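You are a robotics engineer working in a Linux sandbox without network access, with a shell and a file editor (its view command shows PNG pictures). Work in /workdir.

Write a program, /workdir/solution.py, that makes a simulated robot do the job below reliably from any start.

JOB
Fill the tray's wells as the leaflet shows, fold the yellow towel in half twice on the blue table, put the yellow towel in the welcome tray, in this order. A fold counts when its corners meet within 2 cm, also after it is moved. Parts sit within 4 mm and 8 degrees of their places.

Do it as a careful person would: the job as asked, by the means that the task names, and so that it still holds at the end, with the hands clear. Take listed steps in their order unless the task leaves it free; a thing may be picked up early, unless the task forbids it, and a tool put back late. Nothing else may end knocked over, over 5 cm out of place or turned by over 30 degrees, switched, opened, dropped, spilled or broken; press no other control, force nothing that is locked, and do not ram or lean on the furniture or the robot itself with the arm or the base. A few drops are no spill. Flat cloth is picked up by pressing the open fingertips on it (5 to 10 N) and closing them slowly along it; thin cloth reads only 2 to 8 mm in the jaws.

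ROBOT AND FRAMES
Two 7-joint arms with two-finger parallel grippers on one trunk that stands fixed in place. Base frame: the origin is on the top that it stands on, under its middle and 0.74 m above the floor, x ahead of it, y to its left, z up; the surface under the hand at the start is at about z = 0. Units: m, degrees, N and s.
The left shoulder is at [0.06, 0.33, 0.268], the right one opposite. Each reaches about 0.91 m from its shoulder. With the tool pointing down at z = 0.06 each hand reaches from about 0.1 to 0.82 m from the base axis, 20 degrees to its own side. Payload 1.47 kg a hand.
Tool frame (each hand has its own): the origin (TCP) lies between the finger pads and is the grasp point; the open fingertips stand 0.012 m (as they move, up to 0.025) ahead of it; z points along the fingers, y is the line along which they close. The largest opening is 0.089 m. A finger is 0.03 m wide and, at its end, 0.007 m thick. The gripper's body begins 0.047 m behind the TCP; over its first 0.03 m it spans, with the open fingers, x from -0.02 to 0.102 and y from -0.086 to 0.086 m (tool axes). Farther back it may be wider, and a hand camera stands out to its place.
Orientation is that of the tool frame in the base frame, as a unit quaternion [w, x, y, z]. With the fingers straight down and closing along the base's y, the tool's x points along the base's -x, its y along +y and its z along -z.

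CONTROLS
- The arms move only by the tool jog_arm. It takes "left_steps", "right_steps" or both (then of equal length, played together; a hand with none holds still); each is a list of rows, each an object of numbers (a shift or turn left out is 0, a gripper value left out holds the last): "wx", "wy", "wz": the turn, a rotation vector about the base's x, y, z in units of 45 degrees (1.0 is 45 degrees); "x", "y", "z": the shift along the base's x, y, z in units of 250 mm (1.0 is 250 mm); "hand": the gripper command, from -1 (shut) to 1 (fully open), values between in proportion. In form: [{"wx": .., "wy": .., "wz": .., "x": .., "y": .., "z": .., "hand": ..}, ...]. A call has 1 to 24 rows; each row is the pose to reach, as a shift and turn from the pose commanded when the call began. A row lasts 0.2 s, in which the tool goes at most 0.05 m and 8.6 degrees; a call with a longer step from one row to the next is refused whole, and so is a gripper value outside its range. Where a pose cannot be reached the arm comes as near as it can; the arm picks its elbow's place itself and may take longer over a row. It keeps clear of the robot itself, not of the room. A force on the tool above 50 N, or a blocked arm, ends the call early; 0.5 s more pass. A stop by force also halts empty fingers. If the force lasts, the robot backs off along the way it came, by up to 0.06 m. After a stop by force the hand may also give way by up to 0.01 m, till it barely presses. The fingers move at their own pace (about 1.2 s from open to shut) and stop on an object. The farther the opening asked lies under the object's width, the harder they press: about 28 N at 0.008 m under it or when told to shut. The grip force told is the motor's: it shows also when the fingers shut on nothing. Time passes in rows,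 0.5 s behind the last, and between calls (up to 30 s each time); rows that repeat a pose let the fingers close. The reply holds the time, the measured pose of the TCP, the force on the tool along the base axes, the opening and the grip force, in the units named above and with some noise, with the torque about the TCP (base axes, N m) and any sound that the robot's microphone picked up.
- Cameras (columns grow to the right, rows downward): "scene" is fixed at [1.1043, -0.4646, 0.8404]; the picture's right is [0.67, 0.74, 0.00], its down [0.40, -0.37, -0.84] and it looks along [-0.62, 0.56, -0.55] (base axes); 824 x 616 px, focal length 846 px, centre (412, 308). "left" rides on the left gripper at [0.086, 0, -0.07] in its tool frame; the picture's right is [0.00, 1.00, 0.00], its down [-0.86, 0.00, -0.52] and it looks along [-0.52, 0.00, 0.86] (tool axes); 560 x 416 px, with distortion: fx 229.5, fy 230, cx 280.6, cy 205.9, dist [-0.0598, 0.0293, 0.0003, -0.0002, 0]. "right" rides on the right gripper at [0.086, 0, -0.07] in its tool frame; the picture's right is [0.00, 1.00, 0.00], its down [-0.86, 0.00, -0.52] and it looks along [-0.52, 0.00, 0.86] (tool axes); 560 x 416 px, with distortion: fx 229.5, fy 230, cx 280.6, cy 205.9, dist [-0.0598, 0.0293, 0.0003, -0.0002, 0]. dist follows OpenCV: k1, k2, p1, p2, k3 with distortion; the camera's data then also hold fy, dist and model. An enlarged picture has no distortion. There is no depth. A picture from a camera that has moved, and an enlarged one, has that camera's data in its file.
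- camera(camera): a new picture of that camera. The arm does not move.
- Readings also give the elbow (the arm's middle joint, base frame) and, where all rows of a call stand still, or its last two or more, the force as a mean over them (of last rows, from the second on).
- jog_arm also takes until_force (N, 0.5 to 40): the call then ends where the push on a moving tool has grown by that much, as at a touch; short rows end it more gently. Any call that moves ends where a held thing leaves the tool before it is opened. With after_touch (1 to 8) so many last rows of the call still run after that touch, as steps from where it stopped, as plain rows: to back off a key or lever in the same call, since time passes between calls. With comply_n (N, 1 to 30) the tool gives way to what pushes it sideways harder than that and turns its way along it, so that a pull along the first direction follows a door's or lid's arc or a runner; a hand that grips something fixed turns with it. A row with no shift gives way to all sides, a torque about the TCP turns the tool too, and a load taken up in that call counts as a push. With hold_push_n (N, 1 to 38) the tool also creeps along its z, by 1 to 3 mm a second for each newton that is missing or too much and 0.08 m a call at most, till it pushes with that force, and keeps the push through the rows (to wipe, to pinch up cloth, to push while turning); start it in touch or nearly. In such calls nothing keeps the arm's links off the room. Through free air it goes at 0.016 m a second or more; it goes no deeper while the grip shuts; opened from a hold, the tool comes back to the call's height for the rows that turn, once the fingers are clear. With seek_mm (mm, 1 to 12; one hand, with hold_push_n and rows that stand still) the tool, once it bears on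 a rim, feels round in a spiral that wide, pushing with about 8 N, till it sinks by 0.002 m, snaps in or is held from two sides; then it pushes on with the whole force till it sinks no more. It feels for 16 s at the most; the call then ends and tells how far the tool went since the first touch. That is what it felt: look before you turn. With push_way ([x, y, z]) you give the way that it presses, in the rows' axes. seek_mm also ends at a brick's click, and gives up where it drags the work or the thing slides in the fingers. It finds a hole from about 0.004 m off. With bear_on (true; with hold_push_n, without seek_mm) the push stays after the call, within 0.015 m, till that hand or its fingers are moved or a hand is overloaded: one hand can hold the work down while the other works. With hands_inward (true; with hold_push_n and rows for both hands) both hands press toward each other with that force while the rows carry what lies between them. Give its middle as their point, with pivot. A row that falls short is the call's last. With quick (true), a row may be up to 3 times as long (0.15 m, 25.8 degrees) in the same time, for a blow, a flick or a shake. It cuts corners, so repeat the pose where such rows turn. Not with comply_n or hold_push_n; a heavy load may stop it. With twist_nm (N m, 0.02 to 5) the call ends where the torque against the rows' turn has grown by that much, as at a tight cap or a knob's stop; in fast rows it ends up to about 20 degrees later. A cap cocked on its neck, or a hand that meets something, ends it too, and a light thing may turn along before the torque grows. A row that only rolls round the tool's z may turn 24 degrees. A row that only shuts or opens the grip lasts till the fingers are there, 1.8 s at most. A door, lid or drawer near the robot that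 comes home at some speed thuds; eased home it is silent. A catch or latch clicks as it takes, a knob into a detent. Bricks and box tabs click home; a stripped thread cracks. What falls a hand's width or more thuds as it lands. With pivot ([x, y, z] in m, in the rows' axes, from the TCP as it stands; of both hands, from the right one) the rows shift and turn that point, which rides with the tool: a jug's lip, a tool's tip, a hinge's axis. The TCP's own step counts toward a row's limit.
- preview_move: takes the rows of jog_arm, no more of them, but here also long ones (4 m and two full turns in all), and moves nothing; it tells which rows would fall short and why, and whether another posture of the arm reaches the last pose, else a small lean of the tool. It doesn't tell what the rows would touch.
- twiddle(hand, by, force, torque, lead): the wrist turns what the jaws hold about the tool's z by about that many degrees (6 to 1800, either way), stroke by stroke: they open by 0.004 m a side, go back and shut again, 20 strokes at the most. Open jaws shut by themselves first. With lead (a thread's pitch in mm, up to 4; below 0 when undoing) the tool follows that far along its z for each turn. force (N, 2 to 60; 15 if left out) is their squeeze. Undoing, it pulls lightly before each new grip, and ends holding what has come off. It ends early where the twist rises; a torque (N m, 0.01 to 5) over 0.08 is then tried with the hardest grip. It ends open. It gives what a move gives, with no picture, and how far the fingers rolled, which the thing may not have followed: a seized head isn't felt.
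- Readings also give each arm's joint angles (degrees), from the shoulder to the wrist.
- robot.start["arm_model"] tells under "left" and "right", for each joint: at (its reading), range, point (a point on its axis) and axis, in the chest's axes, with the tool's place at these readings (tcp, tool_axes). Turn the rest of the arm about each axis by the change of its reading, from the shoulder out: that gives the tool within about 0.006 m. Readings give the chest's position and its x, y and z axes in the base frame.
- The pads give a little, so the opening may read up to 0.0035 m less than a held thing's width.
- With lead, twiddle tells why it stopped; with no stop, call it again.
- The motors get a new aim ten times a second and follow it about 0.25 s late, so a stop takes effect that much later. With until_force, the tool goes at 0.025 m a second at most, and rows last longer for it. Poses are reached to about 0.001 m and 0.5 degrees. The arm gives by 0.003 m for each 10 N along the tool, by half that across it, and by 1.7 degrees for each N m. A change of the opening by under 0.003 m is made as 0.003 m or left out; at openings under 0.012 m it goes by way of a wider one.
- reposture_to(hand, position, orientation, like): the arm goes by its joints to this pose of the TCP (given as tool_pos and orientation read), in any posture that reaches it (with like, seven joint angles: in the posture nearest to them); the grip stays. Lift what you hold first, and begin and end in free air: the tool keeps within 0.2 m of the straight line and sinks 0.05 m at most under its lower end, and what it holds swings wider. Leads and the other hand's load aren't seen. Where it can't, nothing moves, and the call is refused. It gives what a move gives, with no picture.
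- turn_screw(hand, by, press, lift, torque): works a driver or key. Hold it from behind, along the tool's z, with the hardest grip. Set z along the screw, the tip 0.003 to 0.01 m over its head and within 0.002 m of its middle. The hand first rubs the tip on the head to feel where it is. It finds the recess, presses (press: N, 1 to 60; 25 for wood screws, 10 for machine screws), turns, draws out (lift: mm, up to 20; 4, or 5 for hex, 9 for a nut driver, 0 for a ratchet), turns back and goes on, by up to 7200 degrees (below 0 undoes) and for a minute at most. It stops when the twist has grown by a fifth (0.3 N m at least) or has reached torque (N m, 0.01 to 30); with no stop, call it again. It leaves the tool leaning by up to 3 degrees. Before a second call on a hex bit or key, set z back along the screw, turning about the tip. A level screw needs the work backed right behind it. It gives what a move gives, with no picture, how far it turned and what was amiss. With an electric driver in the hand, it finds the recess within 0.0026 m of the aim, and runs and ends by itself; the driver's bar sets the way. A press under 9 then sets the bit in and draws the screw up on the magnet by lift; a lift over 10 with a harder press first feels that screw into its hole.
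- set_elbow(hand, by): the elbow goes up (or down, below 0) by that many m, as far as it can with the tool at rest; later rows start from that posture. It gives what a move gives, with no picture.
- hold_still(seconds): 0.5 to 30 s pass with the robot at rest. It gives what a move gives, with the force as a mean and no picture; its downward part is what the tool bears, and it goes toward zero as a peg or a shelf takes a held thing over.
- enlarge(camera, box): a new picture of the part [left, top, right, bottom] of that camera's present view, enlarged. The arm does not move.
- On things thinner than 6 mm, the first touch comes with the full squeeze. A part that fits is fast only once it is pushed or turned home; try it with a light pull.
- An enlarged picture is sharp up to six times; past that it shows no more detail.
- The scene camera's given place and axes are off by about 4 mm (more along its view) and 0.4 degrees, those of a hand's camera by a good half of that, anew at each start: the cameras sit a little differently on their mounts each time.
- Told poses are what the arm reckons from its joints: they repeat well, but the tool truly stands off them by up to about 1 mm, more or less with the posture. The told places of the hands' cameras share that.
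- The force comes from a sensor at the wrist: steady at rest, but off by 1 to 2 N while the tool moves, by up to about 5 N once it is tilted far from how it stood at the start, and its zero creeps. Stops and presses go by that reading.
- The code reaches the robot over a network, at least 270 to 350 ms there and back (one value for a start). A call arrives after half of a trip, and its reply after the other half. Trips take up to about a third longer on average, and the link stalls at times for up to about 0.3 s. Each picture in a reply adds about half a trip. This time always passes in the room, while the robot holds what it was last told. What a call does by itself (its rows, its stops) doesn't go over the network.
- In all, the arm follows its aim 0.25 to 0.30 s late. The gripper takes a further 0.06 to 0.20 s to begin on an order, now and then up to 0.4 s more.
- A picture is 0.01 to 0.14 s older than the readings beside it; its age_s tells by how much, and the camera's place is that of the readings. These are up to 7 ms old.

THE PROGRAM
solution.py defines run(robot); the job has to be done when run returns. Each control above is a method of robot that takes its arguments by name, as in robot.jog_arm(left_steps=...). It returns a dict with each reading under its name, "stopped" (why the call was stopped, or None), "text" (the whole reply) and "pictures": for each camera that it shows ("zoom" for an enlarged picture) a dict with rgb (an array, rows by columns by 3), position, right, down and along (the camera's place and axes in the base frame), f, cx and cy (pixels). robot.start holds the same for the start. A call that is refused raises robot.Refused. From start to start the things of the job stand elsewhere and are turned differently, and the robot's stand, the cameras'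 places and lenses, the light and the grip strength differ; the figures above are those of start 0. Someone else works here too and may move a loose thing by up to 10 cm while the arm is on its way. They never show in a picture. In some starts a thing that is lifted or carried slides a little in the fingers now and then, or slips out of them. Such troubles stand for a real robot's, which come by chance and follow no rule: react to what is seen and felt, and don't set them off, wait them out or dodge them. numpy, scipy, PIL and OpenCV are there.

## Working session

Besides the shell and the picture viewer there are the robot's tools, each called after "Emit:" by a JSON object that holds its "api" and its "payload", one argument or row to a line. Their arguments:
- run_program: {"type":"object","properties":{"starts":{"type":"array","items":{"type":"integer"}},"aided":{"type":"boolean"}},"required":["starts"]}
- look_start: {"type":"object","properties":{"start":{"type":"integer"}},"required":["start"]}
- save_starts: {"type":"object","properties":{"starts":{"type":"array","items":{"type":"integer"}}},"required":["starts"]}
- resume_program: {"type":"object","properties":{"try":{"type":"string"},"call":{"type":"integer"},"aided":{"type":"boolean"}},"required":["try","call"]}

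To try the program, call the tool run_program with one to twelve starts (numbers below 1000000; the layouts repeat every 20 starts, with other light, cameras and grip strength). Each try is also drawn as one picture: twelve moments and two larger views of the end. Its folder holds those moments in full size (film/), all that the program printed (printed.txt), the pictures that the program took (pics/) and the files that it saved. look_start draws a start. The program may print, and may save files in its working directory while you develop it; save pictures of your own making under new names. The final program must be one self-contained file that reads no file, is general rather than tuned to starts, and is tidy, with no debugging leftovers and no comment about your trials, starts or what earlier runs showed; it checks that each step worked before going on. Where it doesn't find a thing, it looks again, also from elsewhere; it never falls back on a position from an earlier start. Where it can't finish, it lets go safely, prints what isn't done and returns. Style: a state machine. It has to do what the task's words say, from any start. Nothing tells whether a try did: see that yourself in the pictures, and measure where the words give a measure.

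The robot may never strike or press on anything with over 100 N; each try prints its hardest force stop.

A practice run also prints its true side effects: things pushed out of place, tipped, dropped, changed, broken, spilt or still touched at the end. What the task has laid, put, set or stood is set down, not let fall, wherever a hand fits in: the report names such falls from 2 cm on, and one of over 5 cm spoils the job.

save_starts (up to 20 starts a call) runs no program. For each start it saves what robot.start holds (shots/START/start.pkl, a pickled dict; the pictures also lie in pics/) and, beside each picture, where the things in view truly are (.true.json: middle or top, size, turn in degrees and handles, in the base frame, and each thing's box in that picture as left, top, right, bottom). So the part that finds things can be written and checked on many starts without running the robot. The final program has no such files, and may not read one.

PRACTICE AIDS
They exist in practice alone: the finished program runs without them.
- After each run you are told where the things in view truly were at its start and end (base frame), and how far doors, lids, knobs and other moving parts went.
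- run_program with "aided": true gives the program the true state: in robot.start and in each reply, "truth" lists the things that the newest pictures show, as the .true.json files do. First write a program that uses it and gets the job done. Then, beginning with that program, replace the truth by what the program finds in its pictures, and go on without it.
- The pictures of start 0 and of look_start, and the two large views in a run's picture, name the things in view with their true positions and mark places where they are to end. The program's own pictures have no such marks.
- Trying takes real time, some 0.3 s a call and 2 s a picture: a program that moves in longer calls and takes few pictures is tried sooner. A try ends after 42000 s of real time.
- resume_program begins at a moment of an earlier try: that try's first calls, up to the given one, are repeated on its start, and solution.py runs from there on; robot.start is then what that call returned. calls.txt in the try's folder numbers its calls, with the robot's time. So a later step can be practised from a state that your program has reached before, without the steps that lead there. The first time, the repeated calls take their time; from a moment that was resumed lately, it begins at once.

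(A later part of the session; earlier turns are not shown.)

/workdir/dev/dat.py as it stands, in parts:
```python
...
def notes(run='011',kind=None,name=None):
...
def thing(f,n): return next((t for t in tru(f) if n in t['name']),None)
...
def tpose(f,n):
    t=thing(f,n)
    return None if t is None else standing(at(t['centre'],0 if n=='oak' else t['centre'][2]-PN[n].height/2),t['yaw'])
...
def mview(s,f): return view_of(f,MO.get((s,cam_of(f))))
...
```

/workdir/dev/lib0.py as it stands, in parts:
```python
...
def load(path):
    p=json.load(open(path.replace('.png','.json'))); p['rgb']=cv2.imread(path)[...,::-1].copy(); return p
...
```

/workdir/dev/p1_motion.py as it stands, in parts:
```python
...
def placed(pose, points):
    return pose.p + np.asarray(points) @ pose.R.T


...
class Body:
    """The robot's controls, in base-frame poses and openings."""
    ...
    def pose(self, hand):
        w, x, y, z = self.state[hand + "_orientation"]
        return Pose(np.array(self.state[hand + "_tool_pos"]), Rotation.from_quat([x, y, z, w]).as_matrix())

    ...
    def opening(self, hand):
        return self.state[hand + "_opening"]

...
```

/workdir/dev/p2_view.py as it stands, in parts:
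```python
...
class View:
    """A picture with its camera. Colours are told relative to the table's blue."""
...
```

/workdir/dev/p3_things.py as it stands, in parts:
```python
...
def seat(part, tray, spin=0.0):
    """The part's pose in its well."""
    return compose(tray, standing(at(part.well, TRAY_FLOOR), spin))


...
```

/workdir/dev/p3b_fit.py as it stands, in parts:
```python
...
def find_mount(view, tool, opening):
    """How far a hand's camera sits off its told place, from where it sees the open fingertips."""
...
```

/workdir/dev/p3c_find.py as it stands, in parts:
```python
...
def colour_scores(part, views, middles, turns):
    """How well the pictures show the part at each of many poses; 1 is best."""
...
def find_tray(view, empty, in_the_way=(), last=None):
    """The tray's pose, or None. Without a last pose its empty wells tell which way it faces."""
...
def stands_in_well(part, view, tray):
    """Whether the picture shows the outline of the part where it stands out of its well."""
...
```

```bash
cd /workdir/dev; for f in dbg.py x2.py x4.py x9.py x10.py x11.py x12.py x13.py x14.py x15.py mm.py lg t25.py; do echo "#### $f"; cat $f; done
```

```text
#### dbg.py
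import time, numpy as np, pickle, json, os
class Spy:
    """dev wrapper: logs every call to log.txt, keeps truth"""
    def __init__(s,robot):
        s._r=robot; s.start=robot.start; s.Refused=robot.Refused; s.t0=time.time(); s.f=open('log.txt','w'); s.truth={}; s.n=0; s.last=robot.start; s._tr(robot.start); s.lastpic=None
    def _tr(s,r):
        for t in r.get('truth') or []: s.truth[t['name']]=t
    def thing(s,n): return next(t for k,t in s.truth.items() if n in k)
    def log(s,*a): print(*a,file=s.f,flush=True)
    def __getattr__(s,name):
        def f(**k):
            s.n+=1
            d={a:(len(v) if a.endswith('steps') else v) for a,v in k.items() if a not in('like','orientation','position')}
            try: r=getattr(s._r,name)(**k)
            except s.Refused as e: s.log(s.n,name,d,'REFUSED',e); raise
            s._tr(r); x=''
            if 'left_tool_pos' in r:
                s.last=r
                for h in ('left','right'):
                    if h+'_steps' in k or k.get('hand')==h: x+=f" |{h[0]} {r[h+'_tool_pos']} o={r[h+'_opening']} F={r[h+'_ft_force']} e={r[h+'_elbow'][0]:.2f}"
            ex=[l[:150] for l in r['text'].split('\n') if any(w in l for w in ['reach','sound','heard','short','stopped','first touch','hardest'])]
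            s.log(f"{s.n} t={s.last['t']:.0f}/{time.time()-s.t0:.0f}",name,d,x,*ex)
            if r.get('pictures') and r.get('truth'):
                import glob
                fs=sorted(glob.glob('pics/*.png'))
                if fs: json.dump(r['truth'],open(fs[-1].replace('.png','.true.json'),'w'))
            return r
        return f
    def towel(s,m='',cam='scene',show=True):
        s.camera(camera=cam); t=s.thing('towel'); C=np.array(t['own_corners'])
        msg=f"[{s.last['t']:.0f}/{time.time()-s.t0:.0f}] {m} C={(C*1000).round().astype(int).tolist()} open={t['lies_open']} top={t['top_z']} o={s.last['left_opening']},{s.last['right_opening']}"
        s.log(msg)
        if show: print(msg,flush=True)
        return C
#### x2.py
from p4_plan import *
from dbg import Spy
PARK={'left':Pose(np.array([0.43,0.58,0.32]),downward(0,0)),'right':Pose(np.array([0.33,-0.62,0.32]),downward(-45))}
def run(robot):
    s=Spy(robot); b=Body(s)
    def T(n): t=s.thing(n); return standing(at(t['centre'],0),t['yaw'])
    def note(m): s.log('#',m,s.n)
    b.travel({'left':[PARK['left']],'right':[Pose(np.array([0.43,-0.12,0.32]),downward(0,-15))]},0.089)
    s.camera(camera='left'); s.camera(camera='right')
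    b.travel({'left':[Pose(np.array([0.43,0.22,0.32]),downward(0,-15))],'right':[PARK['right']]})
    s.camera(camera='left'); s.camera(camera='scene')
    shun=[]
    def shunned(h,t): return any(h==g and np.linalg.norm(t.p-u.p)<0.02 and np.linalg.norm(turn_between(t.R,u.R))<35 for g,u in shun)
    for part in PARTS:
        for attempt in range(4):
            tool=None
            try:
                pose=T(part.name); tray=T('oak'); tw=s.thing('towel')
                if s.thing(part.name)['tilt']>20: print(part.name,'lying',s.thing(part.name)); break
                pil=np.vstack([[[*tw['centre'][:2],0.09,0.04]]]+[o.pillars(T(o.name)) for o in PARTS if o is not part])
                c=plan_carry(b,part,pose,tray,pil,shunned); h=c.hand; o='right' if h=='left' else 'left'
                if np.linalg.norm(b.pose(o).p-PARK[o].p)>0.02: b.travel({o:[PARK[o]]})
                tool=compose(pose,c.hold); b.travel({h:pick_path(tool)},open_for(c.width))
                s.camera(camera=h); note(f'hover {part.name} {h}')
                if np.linalg.norm(T(part.name).p-pose.p)>0.004: print(part.name,'MOVED',pose.p,T(part.name).p); continue
                if b.move({h:tool},until_force=6): raise Setback('touch')
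                b.grip([h],c.width-0.005); w=b.opening(h)
                b.move({h:over(tool,0.0)})
                tool=compose(c.goal,c.hold); b.travel({h:set_path(tool)})
                s.camera(camera=h); note(f'above {part.name} {h}')
                goal=c.goal
                if c.into_well:
                    t2=T('oak')
                    if np.linalg.norm(t2.p-tray.p)>0.004: print('tray MOVED',tray.p,t2.p)
                    goal=compose(t2,compose(inverse(tray),goal)); tool=compose(goal,c.hold)
                    b.move({h:raised(tool,0.039)})
                    s.camera(camera=h); note(f'low {part.name} {h}'); s.enlarge(camera=h,box=[130,110,430,333]); note(f'zoom {part.name} {h}')
                    t=s.thing(part.name); exp=compose(b.pose(h),inverse(c.hold)); off=np.array(t['centre'])-(exp.p+exp.R[:,2]*part.height/2)
                    if np.linalg.norm(off)>0.002 or t['tilt']>2: print(part.name,'in hand off',off.round(4),t['tilt'])
                    tool=Pose(tool.p-off*(np.abs(off)>0.0012),tool.R)
                for dx in ([0,0],[1,0],[-1,0],[0,1],[0,-1],[1,1],[-1,-1],[1,-1],[-1,1]):
                    t=Pose(tool.p+0.0012*np.array([*dx,0]),tool.R)
                    if c.into_well: b.move({h:raised(t,0.03)})
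                    b.move({h:raised(t,-0.004)},until_force=3); dz=b.pose(h).p[2]-t.p[2]
                    if dz<0.012: break
                print(part.name,h,'well' if c.into_well else 'relay',dx,'dz %.4f w %.4f %.4f'%(dz,w,b.opening(h)),'t',s.last['t'])
                b.grip([h],c.width+0.012); b.move({h:over(b.pose(h),tip_height(b.pose(h)))})
                s.camera(camera=h); note(f'after {part.name} {h}')
                if c.into_well: break
            except Setback as e:
                print(part.name,'SETBACK',e)
                if tool is not None: shun.append((h,tool))
                try: b.move({h:Pose(at(b.pose(h).p,0.2),b.pose(h).R)},opening=0.08)
                except Setback: pass
                s.camera(camera=h); s.camera(camera='scene')
    b.travel({'left':[PARK['left']]},0.089); s.camera(camera='left'); note('end')
#### x4.py
from p2_view import *
from dbg import Spy
from x1 import both
def zoom(s,p,half=0.07):
    v=View(s.scene); c=v.project(p); h=half*v.focal[0]/np.linalg.norm(p-v.position)
    box=[int(c[0]-h*4/3),int(c[1]-h),int(c[0]+h*4/3),int(c[1]+h)]
    box=[max(box[0],0),max(box[1],0),min(box[2],824),min(box[3],616)]
    r=s.enlarge(camera='scene',box=box)
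    try: return (np.array(s.thing('towel')['own_corners'])*1000).round().astype(int).tolist()
    except Exception: return None
def setup(robot):
    s=Spy(robot); b=Body(s); s.scene=s.camera(camera='scene')['pictures']['scene']; return s,b
def corners(s): return np.array(s.thing('towel')['own_corners'])
def pin(b,T,g=0.045,push=8,rows=4,z0=0.04,hover=0.1,low=0.018,then=None):
    """T: hand -> (xy,R)"""
    b.travel({h:[Pose(at(xy,hover),R)]+polyline([Pose(at(xy,hover),R),Pose(at(xy,0.03),R)]+(then[h] if then else [])) for h,(xy,R) in T.items()},g)
    b.move({h:Pose(at(xy,z0),R) for h,(xy,R) in T.items()})
    for h,(xy,R) in T.items(): b.move({h:Pose(at(xy,low),R)},step=0.005,until_force=5)
    z={h:b.pose(h).p[2].round(4) for h in T}
    b.call('jog_arm',hold_push_n=push,**{h+'_steps':[dict(hand=b.grip_value(g))]*2+[dict(hand=b.grip_value(g*(1-k/rows))) for k in range(1,rows+1)] for h in T})
    print('  pinch',{h:(float(z[h]),float(b.pose(h).p[2]),b.opening(h)) for h in T})
    return z
def run(robot):
    s,b=setup(robot); h='right'
    for name,inside,g,ang in (('a',0.025,0.045,0),('b',0.008,0.045,0),('c',0.025,0.045,90),('d',0.012,0.06,45)):
        C=corners(s); c=C[0,:2]; bis=heading(unit(C[1,:2]-c)+unit(C[3,:2]-c))
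        yaw=wrap(bis+ang+90-20,180)+20
        xy=c+inside*direction(bis)
        print(name,'before',(C[0]*1000).round(),round(bis),round(yaw))
        z=pin(b,{h:(xy,downward(yaw))},g=g); p=b.pose(h)
        print(' pinched',z,b.opening(h),zoom(s,at(xy,0.02))[0])
        b.move({h:raised(p,0.05)}); print(' lifted',b.opening(h),b.pose(h).p,zoom(s,at(xy,0.04))[0])
        b.move({h:raised(p,0.003)}); b.grip([h],0.035); b.move({h:raised(p,0.06)})
        print(' released',zoom(s,at(xy,0.02))[0])
#### x9.py
from x7 import *
Y=-0.03
def B(x,y,z,p=0): return both(x,Y+y,Y-y,z,p)
def run(robot):
    s,b=setup(robot); b.side_by_side=True
    y=0.203
    follow(b,[B(0.40,y,0.30),B(0.54,y,0.34)]); st(s,'out')
    follow(b,[B(0.54,y,0.28),B(0.46,y,0.25),B(0.36,y,0.20,-6)]); st(s,'combed')
    follow(b,[B(0.28,y,0.13,-14),B(0.225,y,0.05,-20)]); st(s,'laid')
    b.grip(HANDS,0.05); b.move({h:b.shifted(h,[-0.01,0,0.08]) for h in HANDS}); b.move(B(0.45,0.15,0.33,-15)); st(s,'released','left'); st(s,'','right')
#### x10.py
from x9 import *
def front(C):
    k=np.argsort(-C[:,0])[:2]; return sorted([C[k[0],:2],C[k[1],:2]],key=lambda c:-c[1])
def take(s,b,L,R,a=0.027,i=0.019):
    u=unit(L-R); n=np.array([u[1],-u[0]]); yaw=heading(n)
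    pin(b,{'left':(L-a*u-i*n,downward(yaw)),'right':(R+a*u-i*n,downward(yaw))},hover=0.08)
def taut(s,b,y0):
    b.move({h:raised(b.pose(h),0.06) for h in HANDS})
    follow(b,[B(0.46,y0,0.30),B(0.53,y0,0.34)])
    b.move(B(0.53,0.26,0.34),until_force=2); y=(b.pose('left').p[1]-b.pose('right').p[1])/2; print('half span',y,b.force('left'),b.force('right')); st(s,'taut'); return y-0.002
def run(robot):
    s,b=setup(robot); b.side_by_side=True; C=corners(s)
    take(s,b,C[1,:2],C[0,:2]); y=taut(s,b,0.19)
    follow(b,[B(0.53,y,0.29),B(0.45,y,0.25),B(0.35,y,0.20,-6),B(0.27,y,0.13,-14),B(0.215,y,0.045,-20)]); st(s,'laid')
    b.grip(HANDS,0.05); b.move({h:b.shifted(h,[-0.01,0,0.08]) for h in HANDS}); b.move(B(0.45,0.15,0.33,-15)); C=st(s,'released','left')
    take(s,b,C[2,:2],C[3,:2]); y=taut(s,b,0.19)
    follow(b,[B(0.53,y,0.29),B(0.45,y,0.25),B(0.35,y,0.20,-6),B(0.29,y,0.15,-12)]); C=st(s,'half laid','left')
    L,R=sorted([C[0,:2],C[1,:2]],key=lambda c:-c[1]); u=unit(L-R); n=np.array([u[1],-u[0]]); m=(L+R)/2
    def F(d,z): return {h:Pose(at(m-d*n+SIDE[h]*y*u,z),downward(heading(n))) for h in HANDS}
    follow(b,[F(0.14,0.145),F(0.08,0.11),F(0.04,0.075)]); C=st(s,'over','left'); st(s,'','right')
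    follow(b,[F(0.019,0.042)]); st(s,'down','left'); st(s,'','right')
    b.grip(HANDS,0.045); b.move({h:raised(b.pose(h),0.06) for h in HANDS}); st(s,'released','left')
    b.move(B(0.45,0.15,0.33,-15)); st(s,'','left'); print(s.thing('towel'))
#### x11.py
from x10 import *
def apin(b,T,g=0.045,push=8,z0=0.04,hover=0.08,then=None,rows=4):
    """T: hand -> (xy,R,shift)"""
    b.travel({h:[Pose(at(xy,hover),R)]+polyline([Pose(at(xy,hover),R),Pose(at(xy,0.03),R)]+(then[h] if then else [])) for h,(xy,R,_) in T.items()},g)
    b.move({h:Pose(at(xy,z0),R) for h,(xy,R,_) in T.items()})
    for h,(xy,R,_) in T.items(): b.move({h:Pose(at(xy,0.018),R)},step=0.005,until_force=5)
    z={h:b.pose(h).p[2].round(4) for h in T}
    b.call('jog_arm',hold_push_n=push,**{h+'_steps':[dict(hand=b.grip_value(g))]*2+[dict(hand=b.grip_value(g*(1-k/rows)),x=T[h][2][0]*k/rows/0.25,y=T[h][2][1]*k/rows/0.25) for k in [*range(1,rows+1),rows,rows]] for h in T})
    print('  pinch',{h:(float(z[h]),b.pose(h).p.round(4).tolist(),b.opening(h),b.force(h).tolist()) for h in T})
def take(s,b,L,R,a=0.032,i=0.019):
    u=unit(L-R); n=np.array([u[1],-u[0]]); yaw=heading(n)
    apin(b,{'left':(L-a*u-i*n,downward(yaw),-0.02*u),'right':(R+a*u-i*n,downward(yaw),0.02*u)})
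def run(robot):
    s,b=setup(robot); b.side_by_side=True; C=corners(s)
    take(s,b,C[2,:2],C[3,:2]); st(s,'pinched','left'); y=taut(s,b,0.18)
    follow(b,[B(0.53,y,0.28),B(0.45,y,0.23),B(0.36,y,0.17,-6),B(0.31,y,0.13,-10)]); C=st(s,'half laid'); st(s,'','left')
    L,R=sorted([C[0,:2],C[1,:2]],key=lambda c:-c[1]); u=unit(L-R); n=np.array([u[1],-u[0]]); m=(L+R)/2
    def F(d,z): return {h:Pose(at(m-d*n+SIDE[h]*y*u,z),downward(heading(n))) for h in HANDS}
    follow(b,[F(0.08,0.10),F(0.04,0.07)]); C=st(s,'over','left'); st(s,'','right')
    follow(b,[F(0.019,0.042)]); st(s,'down','left'); st(s,'','right')
    b.grip(HANDS,0.045); b.move({h:raised(b.pose(h),0.06) for h in HANDS}); st(s,'released','left')
    b.move(B(0.45,0.15,0.33,-15)); st(s,'','left'); print(s.thing('towel'))
#### x12.py
from x11 import *
def unpin(b,T,g=0.045,push=3,rows=4):
    b.call('jog_arm',hold_push_n=push,**{h+'_steps':[dict(hand=-1)]+[dict(hand=b.grip_value(g*k/rows),x=T[h][0]*k/rows/0.25,y=T[h][1]*k/rows/0.25) for k in range(1,rows+1)] for h in T})
def run(robot):
    s,b=setup(robot); b.side_by_side=True; C=corners(s)
    u=np.array([0,1.0]); y=(b.pose('left').p[1]-b.pose('right').p[1])/2
    b.move({'left':Pose(np.array([0.427,b.pose('left').p[1],0.058]),downward(0)),'right':Pose(np.array([0.429,b.pose('right').p[1],0.04]),downward(0))})
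    b.move({'right':raised(b.pose('right'),-0.02)},step=0.005,until_force=2); print(b.pose('right').p)
    unpin(b,{'right':-0.024*u},g=0.055); b.grip(['left'],0.07); st(s,'open','left'); st(s,'','right')
    b.move({h:raised(b.pose(h),0.06) for h in HANDS}); st(s,'released','left'); st(s,'','right')
    b.move({'left':B(0.45,0.15,0.33,-15)['left'],'right':B(0.42,0.42,0.33,-15)['right']}); C=st(s,'','left'); b.side_by_side=False
    u=unit(C[1,:2]-C[0,:2]); n=np.array([u[1],-u[0]]); m=(C[0,:2]+C[1,:2])/2-0.07*n; R=downward(heading(n)); h='left'
    def P(d,z): return Pose(at(m+d*u,z),R)
    path=[P(0,0.27),P(0,0.255),P(0.05,0.22),P(0.12,0.15),P(0.18,0.08),P(0.22,0.045)]
    apin(b,{h:(m,R,0*u)},g=0.06,z0=0.05,then={h:polyline([P(0,0.03)]+path)}); st(s,'pinched',h)
    b.move({h:P(0,0.15)}); zoom(s,at(m,0.08),0.2); b.move({h:P(0,0.29)}); print(zoom(s,at(m,0.14),0.2),b.opening(h))
    b.jog({h:polyline([b.pose(h)]+path[1:4])}); print(zoom(s,at(m+0.06*u,0.08),0.2))
    b.jog({h:polyline([b.pose(h)]+path[4:])}); print(zoom(s,at(m+0.1*u,0.04),0.2))
    b.grip([h],0.05); b.move({h:raised(b.pose(h),0.06)}); b.move({h:Pose(at(m+0.1*u+0.03*n,0.22),downward(0,-15))}); st(s,'done',h); print(s.thing('towel'))
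#### x13.py
from x12 import *
import os
def variant():
    f='/workdir/dev/variant.txt'; v=open(f).read().split(); open(f,'w').write(' '.join(v[1:])); print('variant',v[0]); return v[0]
def run(robot):
    V=variant(); s,b=setup(robot); C=corners(s); h='right'
    b.travel({'left':[Pose(np.array([0.40,0.52,0.30]),downward(10))]})
    A=(C[1,:2]+C[2,:2])/2; Bc=(C[0,:2]+C[3,:2])/2; u=unit(Bc-A); n=np.array([-u[1],u[0]]); L=np.linalg.norm(Bc-A); axis=np.cross(UP,at(u,0))
    def P(d,side,z,lean,R): return Pose(at(A+d*u-side*n,z),turn(lean*axis)@R)
    if V=='1':
        R=downward(heading(n)); side=0.05
        path=[P(d,side,z,l,R) for d,z,l in ((0.06,0.08,5),(0.13,0.15,15),(0.25,0.19,25),(0.36,0.14,35),(L-0.08,0.075,40),(L-0.035,0.045,40))]
        apin(b,{h:(A+0.032*u-side*n,R,0.022*u)},g=0.05,z0=0.045,then={h:polyline([P(0.05,side,0.03,0,R)]+path)})
    else:
        R=downward(heading(-u)); side=0.06
        path=[P(d,side,z,l,R) for d,z,l in ((0.04,0.08,-10),(0.12,0.16,15),(0.24,0.20,40),(0.36,0.15,60),(L-0.06,0.085,68),(L-0.025,0.055,68))]
        apin(b,{h:(A+0.008*u-side*n,turn(-28*axis)@R,0*u)},g=0.05,z0=0.045,then={h:polyline([P(0.01,side,0.03,-28,R)]+path)})
    st(s,'pinched',h)
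    b.jog({h:polyline([b.pose(h)]+path[:3])}); print(zoom(s,b.pose(h).p-0.06*UP,0.16))
    b.jog({h:polyline([b.pose(h)]+path[3:5])}); print(zoom(s,b.pose(h).p,0.13)); st(s,'near',h)
    b.move({h:path[5]}); print(zoom(s,b.pose(h).p,0.13),b.opening(h)); st(s,'down',h)
    b.grip([h],0.05); print(zoom(s,b.pose(h).p,0.13)); b.move({h:b.shifted(h,-0.04*b.pose(h).R[:,2]+0.03*UP)}); print(zoom(s,at(Bc-0.1*u-0.07*n,0.02),0.16))
    b.travel({h:[Pose(at(Bc-0.08*u,0.22),downward(0,-15))]}); st(s,'done',h); print(s.thing('towel'))
#### x14.py
from x13 import *
def run(robot):
    V=variant(); s,b=setup(robot); C=corners(s); b.side_by_side=True
    b.travel({'right':[Pose(np.array([0.40,-0.25,0.25]),downward(0))],'left':[Pose(np.array([0.40,0.2,0.25]),downward(0))]})
    A=C[1,:2]; Bc=C[0,:2]; u=unit(Bc-A); n=np.array([-u[1],u[0]]); R=downward(heading(n))
    (gl,ol,sl),(gr,orr,sr)={'1':((0.06,-0.004,0.05),(0.075,0.009,0.05)),'2':((0.045,-0.004,0.035),(0.075,-0.004,0.06))}[V]
    apin(b,{'left':(A+(ol+gl/2)*u-sl*n,R,(gl/2-0.005)*u)},g=gl,z0=0.045,rows=5); st(s,'pinched','left'); zoom(s,b.pose('left').p-0.01*UP,0.07)
    apin(b,{'right':(Bc-(orr+gr/2)*u-sr*n,R,-(gr/2-0.005)*u)},g=gr,z0=0.045,rows=5); st(s,'pinched','right'); zoom(s,b.pose('right').p-0.01*UP,0.07)
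    b.move({h:b.shifted(h,at(SIDE[h]*0.03*u,0.12)) for h in HANDS}); st(s,'lifted','left'); st(s,'','right')
    for h in HANDS: zoom(s,b.pose(h).p-0.04*UP,0.09)
    b.move({h:b.shifted(h,at(-SIDE[h]*0.06*u,0)) for h in HANDS},until_force=2); st(s,'taut')
#### x15.py
from x13 import *
def run(robot):
    V=variant(); s,b=setup(robot); C=corners(s); h='right'
    b.travel({'left':[Pose(np.array([0.40,0.52,0.30]),downward(10))]})
    A=C[1,:2]; Bc=C[0,:2]; u=unit(Bc-A); n=np.array([-u[1],u[0]]); L=np.linalg.norm(Bc-A); axis=np.cross(UP,at(u,0))
    R=downward(heading(n)); side=0.055
    def P(d,z,lean): return Pose(at(A+d*u-side*n,z),turn(lean*axis)@R)
    path=[P(*x) for x in ((0.07,0.08,10),(0.13,0.16,25),(0.24,0.215,40),(0.33,0.17,48),(L-0.09,0.11,48),(L-0.055,0.045,48))]
    apin(b,{h:(A+0.026*u-side*n,R,0.025*u)},g=0.06,z0=0.04,rows=5,then={h:polyline([P(0.05,0.03,0)]+path)})
    b.jog({h:polyline([b.pose(h)]+path[:4])}); print(zoom(s,b.pose(h).p-0.08*UP,0.16),b.opening(h))
    b.move({h:path[4]}); print(zoom(s,b.pose(h).p-0.04*UP,0.13)); st(s,'near',h)
    b.move({h:path[5]}); print(zoom(s,b.pose(h).p,0.13),b.opening(h)); st(s,'down',h)
    b.grip([h],0.04); print(zoom(s,b.pose(h).p,0.13)); b.move({h:b.shifted(h,at(0.07*u,0.04))}); print(zoom(s,at(Bc-0.1*u-0.07*n,0.02),0.16))
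    b.travel({h:[Pose(at(Bc-0.08*u,0.22),downward(0,-15))]}); C=st(s,'done',h); print(s.thing('towel'))
    b.travel({h:[Pose(np.array([0.33,-0.62,0.32]),downward(-45))]}); h='left'
    E=C[0,:2]-side*n; apin(b,{h:(E-0.033*u,R,-0.028*u)},g=0.075,z0=0.05,hover=0.09,rows=6); print(zoom(s,b.pose(h).p,0.09))
    p=b.pose(h).p
    b.jog({h:polyline([b.pose(h),Pose(p+at(-0.03*u,0.08),R),Pose(p+at(-0.14*u,0.19),R),Pose(p+at(-0.2*u,0.28),R)])}); print(zoom(s,b.pose(h).p-0.13*UP,0.17),b.opening(h)); st(s,'hang',h)
#### mm.py
import sys,glob,cv2,numpy as np,os
cols=int(sys.argv[1]); fs=[]
for a in sys.argv[2:]:
    run,pat,sl=(a.split('/')+['',':'])[:3]; sl=sl or ':'
    for d in (sorted(glob.glob(f'/workdir/runs/{run}*'),key=lambda d:int(d.split('start')[1])) if run!='last' else sorted(glob.glob('/workdir/runs/*'))[-1:]):
        f=[f for f in sorted(glob.glob(d+'/pics/*.png')) if not os.path.basename(f).startswith('000') and any(p in os.path.basename(f) for p in pat.split(','))]
        try: x=eval('f['+sl+']')
        except IndexError: continue
        fs+=x if isinstance(x,list) else [x]
w=int(os.environ.get('W',1600))//cols; h=w*3//4; ims=[]
for f in fs:
    im=cv2.resize(cv2.imread(f),(w,h),interpolation=cv2.INTER_AREA); cv2.putText(im,f.split('/')[3].replace('_start','s')+' '+os.path.basename(f)[:-4],(4,16),0,0.5,(0,0,255),1); ims.append(im)
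while len(ims)%cols: ims.append(np.zeros_like(ims[0]))
cv2.imwrite('/workdir/view/a.jpg',np.vstack([np.hstack(ims[i:i+cols]) for i in range(0,len(ims),cols)]),[1,88]); print(len(fs))
#### lg
#!/bin/bash
d=$(ls -d /workdir/runs/${1:-*}* | tail -1)
grep -vE "camera|^\[" $d/log.txt | sed -E "s/hardest press[^N]*N//; s/'(left|right)_steps': /\1/g; s/stopped in row ([0-9]+) \(([a-z]+) hand\)/STOP \1 \2/; s/the force on the tool changed.*//; s/jog_arm //" | cut -c1-${2:-230}
#### t25.py
from dat import *
from p5_outline import *
import time
def drawo(o,v,C=None,pairs=True):
    g=o.grid; im=topview(v,g,0.004,0)
    P=lambda xy: tuple(int(round(c)) for c in g.to_cell(xy))
    for p,r in zip(o.points[::2],o.real[::2] if len(o.points) else []): cv2.circle(im,P(p),0,(0,0,255) if r else (255,0,0),-1)
    for c in o.corners: cv2.circle(im,P(c.p),5,(0,int(255*c.quality),255-int(255*c.quality)),1)
    if C is not None:
        for c in C: cv2.drawMarker(im,P(c),(255,0,255),1,5)
    if pairs:
        for l,r,hem in hanging_pairs(o)[:1]:
            u=unit(l.p-r.p); cv2.line(im,P(o.pinch_spot(l.p,u,0.045)),P(o.pinch_spot(r.p,u,0.045)),(0,160,0) if hem else (0,0,0),1)
    return np.ascontiguousarray(im[::-1,::-1].transpose(1,0,2))
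if __name__=='__main__':
    ims=[]; G=Grid((0.32,0.02),(0.42,0.78),0.0015)
    F=[survey_files(s)[2] for s in (0,2,5,12)]+[f'/workdir/runs/{r}_start1/pics/{n}.png' for r,n in (('016','101_left'),('018','150_left'),('019','180_left'),('021','182_left'),('022','203_left'),('024','237_left'),('023','221_left'),('029','265_right'))]
    for f in F:
        v=view_of(f); t0=time.time(); o=Outline([v],G); t=thing(f,'towel'); C=np.array(t['own_corners']) if t else None
        print(f[-30:],round(o.area,3),[(c.p*1000).round().astype(int).tolist()+[round(c.quality,1)] for c in o.corners if c.quality>0.3],round(time.time()-t0,2),None if C is None else (C[:,:2]*1000).astype(int).tolist())
        ims.append(drawo(o,v,C))
    show(ims,3)
```

View /workdir/start0/pics/000_scene.png

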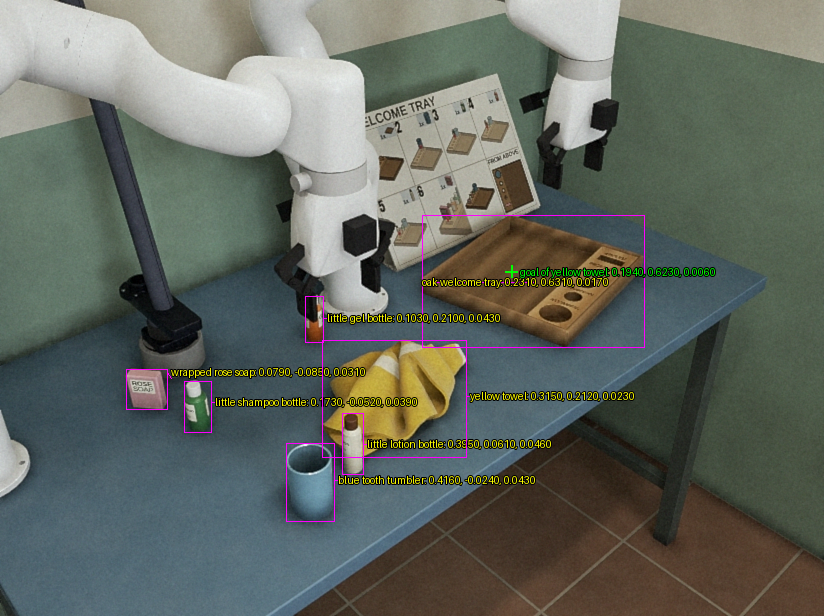

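```bash
cd /workdir/dev; cat dat.py tl.py x7.py x1.py t20.py t21.py t22.py; cat ../shots/0/pics/*scene*.true.json | python3 -c "
import json,sys
d=json.load(sys.stdin)
for t in (d if isinstance(d,list) else d.get('things',d)): print(t)"
```

```text
from tl import *
import re
def notes(run='011',kind=None,name=None):
    out=[]
    for d in sorted(glob.glob(f'/workdir/runs/{run}_*'),key=lambda d:int(d.split('start')[1])):
        fs=[f for f in sorted(glob.glob(d+'/pics/*.png')) if not os.path.basename(f).startswith('000')]; k=-1
        for l in open(d+'/log.txt'):
            w=l.split()
            if len(w)>2 and w[2] in('camera','enlarge'): k+=1
            if w[0]=='#' and (kind is None or w[1]==kind) and (name is None or w[2]==name):
                if k<len(fs): out.append((int(d.split('start')[1]),w[1],w[2],fs[k]))
    return out
def tru(f):
    p=f.replace('.png','.true.json')
    return json.load(open(p)) if os.path.exists(p) else []
def thing(f,n): return next((t for t in tru(f) if n in t['name']),None)
from p3c_find import *
PN={p.name:p for p in PARTS}
def tpose(f,n):
    t=thing(f,n)
    return None if t is None else standing(at(t['centre'],0 if n=='oak' else t['centre'][2]-PN[n].height/2),t['yaw'])
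def view_of(f,mount=None):
    if 'zoom' in f:
        fs=sorted(glob.glob(os.path.dirname(f)+'/*.png')); return View(pic(f),mount,View(pic(fs[fs.index(f)-1])).table_colour)
    return View(pic(f),mount)
def tool_of(v):
    A=np.array([[0,1,0],[-0.857,0,-0.515],[-0.515,0,0.857]]); R=v.told_axes.T@Rotation.from_matrix(A).as_matrix(); return Pose(v.told_position-R@CAMERA_IN_TOOL,R)
def draw(v,items,scale=3,box=None):
    im=np.clip(v.rgb,0,255).astype(np.uint8)[...,::-1]; P=[v.project(placed(pose,sk(v,pose)[0])) for sk,pose in items]
    if box is None:
        c=(P[0].min(0)+P[0].max(0))/2; h=int(187/scale); box=np.array([c[0]-h,c[1]-h,c[0]+h,c[1]+h]).round().astype(int)
    M=np.array([[scale,0,-box[0]*scale],[0,scale,-box[1]*scale]],float); im=cv2.warpAffine(np.ascontiguousarray(im),M,(int((box[2]-box[0])*scale),int((box[3]-box[1])*scale)),flags=cv2.INTER_CUBIC)
    for p,c in zip(P,[(0,0,255),(255,0,255),(0,255,255)]*3):
        for q in p: cv2.circle(im,tuple(((q-box[:2])*scale*8).round().astype(int).tolist()),6,c,-1,cv2.LINE_AA,3)
    return im
MO=pickle.load(open('/workdir/dev/mounts2.pkl','rb'))
S12=(0,2,4,5,6,8,9,10,11,12,14,17)
def cam_of(f): return 'left' if 'left' in os.path.basename(f) or 'zoom' in f else 'right' if 'right' in os.path.basename(f) else 'scene'
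def mview(s,f): return view_of(f,MO.get((s,cam_of(f))))
def survey_files(s): return [x for x in sorted(glob.glob(f'/workdir/runs/011_start{s}/pics/*.png')) if '000' not in os.path.basename(x)][:4]
from p2_view import *
import glob,json,os,pickle,sys
np.set_printoptions(precision=4,suppress=True,linewidth=160)
def pic(path):
    p=json.load(open(path.replace('.png','.json'))); p['rgb']=cv2.imread(path)[...,::-1].copy(); return p
def run_dir(r='last'): return sorted(glob.glob('/workdir/runs/*'))[-1] if r=='last' else sorted(glob.glob(f'/workdir/runs/{r}*'))[-1]
def pics(r,pat=''): return [f for f in sorted(glob.glob(run_dir(r)+'/pics/*.png')) if pat in os.path.basename(f)]
def topview(v,g,z=0.004,ticks=0.1):
    im=np.clip(v.sample(v.rgb,g.points(z)),0,255).astype(np.uint8)[...,::-1].copy()
    if ticks:
        for x in np.arange(0,0.6,ticks):
            for y in np.arange(-0.5,1,ticks): cv2.drawMarker(im,tuple(int(round(c)) for c in g.to_cell([x,y])),(0,0,255) if abs(y)<1e-6 else (0,0,0),0,5)
    return im
def show(ims,cols,name='a',q=88):
    h=max(i.shape[0] for i in ims); w=max(i.shape[1] for i in ims)
    ims=[np.pad(i if i.ndim==3 else np.dstack([i]*3),((0,h-i.shape[0]),(0,w-i.shape[1]),(0,0))) for i in ims]
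    while len(ims)%cols: ims.append(np.zeros_like(ims[0]))
    cv2.imwrite(f'/workdir/view/{name}.jpg',np.vstack([np.hstack(ims[i:i+cols]) for i in range(0,len(ims),cols)]),[1,q])
from x6 import *
def pin2(s,b,spots,tries=3):
    todo=list(HANDS if len(spots(corners(s),0))==2 else spots(corners(s),0))
    for k in range(tries):
        T=spots(corners(s),k); pin(b,{h:T[h] for h in todo},g=0.045+0.008*k,hover=0.07 if k else 0.1)
        todo=[h for h in todo if b.opening(h)<0.003]
        if not todo: return
        b.grip(todo,0.045); b.move({h:raised(b.pose(h),0.04) for h in todo}); s.camera(camera='scene')
def run(robot):
    s,b=setup(robot)
    def spots(C,k):
        u=unit(C[2,:2]-C[3,:2]); n=np.array([u[1],-u[0]]); yaw=heading(n)
        return {'left':(C[2,:2]-(0.03+0.004*k)*u-0.017*n,downward(yaw)),'right':(C[3,:2]+(0.03+0.004*k)*u-0.017*n,downward(yaw))}
    pin2(s,b,spots)
    y=hang(s,b,0.19)
    follow(b,[both(x,y,-y,z,p) for x,z,p in ((0.50,0.31,0),(0.42,0.29,0),(0.33,0.22,-8),(0.27,0.14,-15))]); C=st(s,'half laid'); st(s,'','left')
    xf=(C[0,0]+C[1,0])/2; ym=(C[0,1]+C[1,1])/2; u=unit(C[1,:2]-C[0,:2]); n=np.array([u[1],-u[0]]); m=np.array([xf,ym])
    def F(d,z): return {h:Pose(at(m-d*n+SIDE[h]*y*u,z),downward(heading(n))) for h in HANDS}
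    follow(b,[F(0.15,0.15),F(0.08,0.12),F(0.04,0.085)]); C=st(s,'over'); st(s,'','left')
    m=(C[0,:2]+C[1,:2])/2
    follow(b,[F(0.017,0.045)]); st(s,'down'); st(s,'','left')
    b.grip(HANDS,0.04); b.move({h:raised(b.pose(h),0.06) for h in HANDS}); st(s,'released','left'); print(s.thing('towel'))
    b.move(both(0.45,0.15,-0.15,0.33,-15)); st(s,'','left')
from p1_motion import *
from dbg import Spy
def pinch(b,T,g=0.045,push=7,rows=6,z0=0.036,hover=0.09,then=None):
    plans={}
    for h,(xy,yaw) in T.items():
        R=downward(yaw); plans[h]=[Pose(at(xy,hover),R)]+line(Pose(at(xy,hover),R),Pose(at(xy,0.03),R))+(then[h] if then else [])
    b.travel(plans,g)
    b.move({h:Pose(at(xy,z0),downward(yaw)) for h,(xy,yaw) in T.items()})
    b.call('jog_arm',hold_push_n=push,**{h+'_steps':[dict(hand=b.grip_value(g))]*2+[dict(hand=b.grip_value(g*(1-k/rows))) for k in range(1,rows+1)] for h in T})
def both(x,yl,yr,z,pitch=0,roll=0): return {'left':Pose(np.array([x,yl,z]),downward(0,pitch,roll)),'right':Pose(np.array([x,yr,z]),downward(0,pitch,-roll))}
def qpinch(b,T,g=0.045,push=6,rows=4,z0=0.045,hover=0.08,each=False):
    plans={}
    for h,(xy,yaw) in T.items():
        R=downward(yaw); plans[h]=[Pose(at(xy,hover),R)]+line(Pose(at(xy,hover),R),Pose(at(xy,0.03),R))
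    b.travel(plans,g)
    b.move({h:Pose(at(xy,z0),downward(yaw)) for h,(xy,yaw) in T.items()})
    for grp in ([[h] for h in T] if each else [list(T)]):
        b.move({h:Pose(at(T[h][0],0.021),downward(T[h][1])) for h in grp},step=0.005,until_force=push)
    b.call('jog_arm',**{h+'_steps':[dict(hand=b.grip_value(g*(1-k/rows))) for k in range(1,rows+1)] for h in T})
def taut(b,x,z,y0,y1=0.28):
    b.move(both(x,y0,-y0,z)); b.move(both(x,y1,-y1,z),until_force=2.5); return (b.pose('left').p[1]-b.pose('right').p[1])/2-0.003
from dat import *
import time
rng=np.random.default_rng(0); E=[]
t0=time.time()
for s,kind,name,f in notes('011','hover'):
    t=thing(f,name)
    if t is None or t['tilt']>5: continue
    v=mview(s,f); T=tpose(f,name); part=PN[name]
    g=standing(T.p+[*rng.normal(size=2)*0.004,0],heading(T.R[:,0])+rng.normal()*5)
    spots=Grid(g.p,(0.024,0.024),0.004).points(0.0).reshape(-1,3)
    pose,m=find_part(part,[v],spots)
    e=tool_of(v).R.T@(pose.p-T.p)*1000 if pose else np.ones(3)*99
    far=Grid(g.p,(0.3,0.3),0.008).points(0.0).reshape(-1,3); far=far[np.linalg.norm(far-T.p,axis=1)>0.06]
    p2,m2=find_part(part,[v],far)
    E.append([*e[:2],m,m2])
    if np.abs(e[:2]).max()>3 or m<0.6 or m2>0.3: print(s,name,e.round(1),round(m,2),round(m2,2),round(wrap(heading(pose.R[:,0])-heading(T.R[:,0]),180),1) if name=='soap' else '',os.path.basename(f))
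E=np.array(E); print(len(E),E.mean(0),E.std(0),(time.time()-t0)/len(E))
from dat import *
import time
rng=np.random.default_rng(0); E=[]; t0=time.time()
names=[p.name for p in PARTS]
for s,kind,name,f in notes('011','above'):
    t=thing(f,name); T=tpose(f,'oak')
    if t is None or T is None or t['centre'][1]<0.35: continue
    v=mview(s,f); part=PN[name]; k=names.index(name)
    way=[(part,tpose(f,name))]+[(p,seat(p,T)) for p in PARTS[:k]]
    big=rng.random()<0.5
    last=standing(T.p+[*rng.normal(size=2)*(0.04 if big else 0.002),0],heading(T.R[:,0])+rng.normal()*(5 if big else 0.5))
    pose=find_tray(v,PARTS[k:],way,last)
    if pose is None: print(s,name,'none',big); continue
    e=tool_of(v).R.T@(seat(part,pose).p-seat(part,T).p)*1000; a=wrap(heading(pose.R[:,0])-heading(T.R[:,0]))
    E.append([*e[:2],a])
    if np.abs(e[:2]).max()>2.5 or abs(a)>2: print(s,name,e.round(1),round(a,1),big,os.path.basename(f))
E=np.array(E); print(len(E),np.median(E,0),np.median(np.abs(E),0),(time.time()-t0)/len(E))
from dat import *
import time
rng=np.random.default_rng(0); t0=time.time()
names=[p.name for p in PARTS]; ims=[]
for K in ('low','zoom'):
  E={n:[] for n in names}
  for s,kind,name,f in notes('011',K):
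    t=thing(f,name); T=tpose(f,'oak')
    if t is None or T is None or t['centre'][1]<0.35: continue
    v=mview(s,f); part=PN[name]; k=names.index(name); P=tpose(f,name); tool=tool_of(v)
    # nominal hold
    x=tool.R[:,0]; pitch=np.degrees(np.arcsin(tool.R[2,0])); 
    g=standing(tool.p-part.grip_height*UP, heading(T.R[:,0]) if name=='soap' else 0); hold=compose(inverse(g),tool)
    pose,sup=part_in_hand(part,v,tool,hold)
    way=[(part,pose)]+[(p,seat(p,T)) for p in PARTS[:k]]
    last=standing(T.p+[*rng.normal(size=2)*0.0015,0],heading(T.R[:,0])+rng.normal()*0.3)
    tr,sw=tray_by_wells(v,last,PARTS[k:k+2],way,0.003)
    d=(pose.p-seat(part,tr).p)-(P.p-seat(part,T).p)
    A=downward(heading(tool.R[:,1])+90)
    e=A.T@d*1000; e1=A.T@(pose.p-P.p)*1000
    E[name].append([*e,*e1,sup,sw])
    if np.abs(e[:2]).max()>1.6:
        print(K,s,name,e.round(1),e1.round(1),round(sup,2),round(sw,2),'tilt',t['tilt'],np.degrees(np.arccos(pose.R[2,2])).round(1))
        if K=='low' and len(ims)<8: ims.append(draw(v,[(part_sketch(part),pose),(wells_sketch(PARTS[k:k+2],way),tr)],scale=1.6))
  for n in names: print(K,n,np.median(E[n],0).round(2),np.std(E[n],0).round(2)[:3])
print(time.time()-t0); show(ims,4)
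{'name': 'oak welcome tray', 'centre': [0.231, 0.631, 0.017], 'size': [0.3, 0.32, 0.034], 'yaw': -168.0, 'tilt': 0, 'foot_top_z': [0.0, 0.034], 'box': [422, 215, 644, 347]}
{'name': 'blue tooth tumbler', 'centre': [0.416, -0.024, 0.043], 'size': [0.058, 0.055, 0.085], 'yaw': -115.0, 'tilt': 0, 'foot_top_z': [0.0, 0.085], 'box': [286, 443, 334, 521]}
{'name': 'little shampoo bottle', 'centre': [0.173, -0.052, 0.039], 'size': [0.031, 0.031, 0.078], 'yaw': -3.0, 'tilt': 0, 'foot_top_z': [0.0, 0.078], 'box': [184, 381, 211, 432]}
{'name': 'little gel bottle', 'centre': [0.103, 0.21, 0.043], 'size': [0.028, 0.028, 0.085], 'yaw': -34.0, 'tilt': 0, 'foot_top_z': [0.0, 0.085], 'box': [305, 296, 323, 342]}
{'name': 'little lotion bottle', 'centre': [0.395, 0.061, 0.046], 'size': [0.026, 0.026, 0.092], 'yaw': -12.0, 'tilt': 0, 'foot_top_z': [0.0, 0.092], 'box': [342, 413, 363, 474]}
{'name': 'wrapped rose soap', 'centre': [0.079, -0.085, 0.031], 'size': [0.049, 0.019, 0.062], 'yaw': 41.0, 'tilt': 0, 'foot_top_z': [0.0, 0.062], 'box': [126, 369, 167, 409]}
{'name': 'yellow towel', 'centre': [0.315, 0.212, 0.023], 'corners': [[0.302, 0.351, 0.011], [0.303, 0.077, 0.008], [0.381, 0.068, 0.003], [0.339, 0.339, 0.015]], 'top_z': 0.07, 'own_corners': [[0.236, 0.146, 0.009], [0.335, 0.295, 0.003], [0.315, 0.238, 0.07], [0.381, 0.068, 0.003]], 'lies_open': 0.25, 'box': [322, 340, 466, 457]}
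{'name': 'blue table', 'top': [0.17, 0.3, 0.0], 'size': [1.34, 0.68], 'yaw': 90.0}
{'name': 'welcome tray', 'top': [0.194, 0.623, 0.006], 'size': [0.204, 0.3], 'yaw': -168.0}
```

```bash
cd /workdir/dev; cat > t26.py <<'EOF'
from dat import *
import time
for s in range(0,20,3):
    st=pickle.load(open(f'/workdir/shots/{s}/start.pkl','rb'))
    class R: start=st
    b=Body(R); out=[]
    for h in HANDS:
        v=View(st['pictures'][h]); sh,su=find_mount(v,b.pose(h),b.opening(h)); out+=[(sh*1000).round(1),round(su,2),v.table_colour.round()]
    print(s,*out)
# seated check by merit in 'after' and 'end' pictures
names=[p.name for p in PARTS]
for s,kind,name,f in notes('011','end'):
    T=tpose(f,'oak'); v=mview(s,f)
    tr=find_tray(v,[],(),T)
    print(s,None if tr is None else ((tr.p-T.p)*1000).round(1)[:2],[ (int(thing(f,p.name) is not None and np.linalg.norm(tpose(f,p.name).p-seat(p,T).p)<0.006),round(stands_in_well(p,v,tr),2),round(float(colour_scores(p,[v],placed(seat(p,tr),[p.middle]),tr.R[None])[0]),2)) for p in PARTS])
EOF
python3 t26.py
```

```text
0 [-0.4 -1.7  3.1] 0.99 [ 97. 114. 121.] [ 0.9 -1.2  3. ] 0.99 [ 99. 116. 124.]
3 [ 3.3 -3.3  4.2] 0.89 [143. 172. 187.] [ 2.2 -1.2 -0.9] 1.0 [127. 153. 166.]
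6 [-1.1 -1.4  0.8] 1.0 [109. 135. 152.] [-0.4 -3.5  1.6] 1.0 [120. 155. 178.]
9 [-0.5 -2.2  1.4] 1.0 [110. 142. 162.] [ 0.  -1.6  0.7] 0.94 [120. 161. 187.]
12 [ 1.7 -0.6  2.1] 1.0 [101. 128. 151.] [-1.1 -0.4 -0.7] 1.0 [ 97. 129. 157.]
15 [ 1.2 -3.  -0.2] 1.0 [128. 146. 162.] [-0.1 -0.4 -1.9] 1.0 [106. 125. 137.]
18 [0.6 1.1 1.2] 0.94 [125. 156. 184.] [-1.2 -1.2  3.9] 1.0 [110. 135. 158.]
0 [3. 3.] [(1, 1.0, 0.29), (1, 0.96, 0.54), (1, 0.93, 0.59), (1, 0.94, 0.74), (1, 1.0, 0.61)]
2 [ 3. -3.] [(0, 0.72, 0.0), (1, 0.96, 0.63), (1, 0.96, 0.58), (1, 1.0, 0.64), (1, 0.96, 0.56)]
4 [3. 0.] [(1, 0.97, 0.03), (1, 0.88, 0.66), (1, 0.92, 0.63), (1, 0.63, 0.45), (0, 0.59, 0.1)]
5 [-0.  0.] [(1, 0.97, 0.32), (1, 0.93, 0.52), (1, 0.81, 0.63), (1, 0.93, 0.56), (0, 0.74, 0.0)]
6 [ 3. -3.] [(1, 1.0, 0.34), (1, 0.96, 0.64), (1, 0.93, 0.63), (1, 0.92, 0.61), (1, 0.96, 0.61)]
8 [3. 3.] [(0, 0.52, 0.0), (1, 1.0, 0.53), (0, 0.55, 0.16), (1, 0.64, 0.42), (0, 0.62, 0.33)]
9 [3. 0.] [(1, 0.98, 0.23), (1, 0.96, 0.6), (0, 0.58, 0.08), (0, 0.53, -0.01), (1, 0.95, 0.48)]
10 [-3. -0.] [(0, 0.34, 0.01), (0, 0.58, 0.13), (0, 0.62, 0.05), (0, 0.63, 0.12), (1, 1.0, 0.77)]
11 [ 0. -3.] [(1, 0.98, 0.21), (0, 0.52, 0.1), (1, 0.89, 0.59), (1, 0.96, 0.55), (0, 0.8, 0.14)]
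12 [3. 0.] [(1, 0.97, 0.35), (1, 0.88, 0.66), (1, 0.92, 0.62), (1, 0.96, 0.47), (0, 0.68, 0.0)]
14 [-0.  0.] [(1, 1.0, 0.27), (1, 0.92, 0.59), (1, 0.89, 0.63), (1, 0.97, 0.58), (0, 0.58, 0.53)]
17 [3. 3.] [(1, 0.85, 0.35), (1, 0.91, 0.67), (1, 0.88, 0.6), (0, 0.46, -0.06), (1, 1.0, 0.71)]
```

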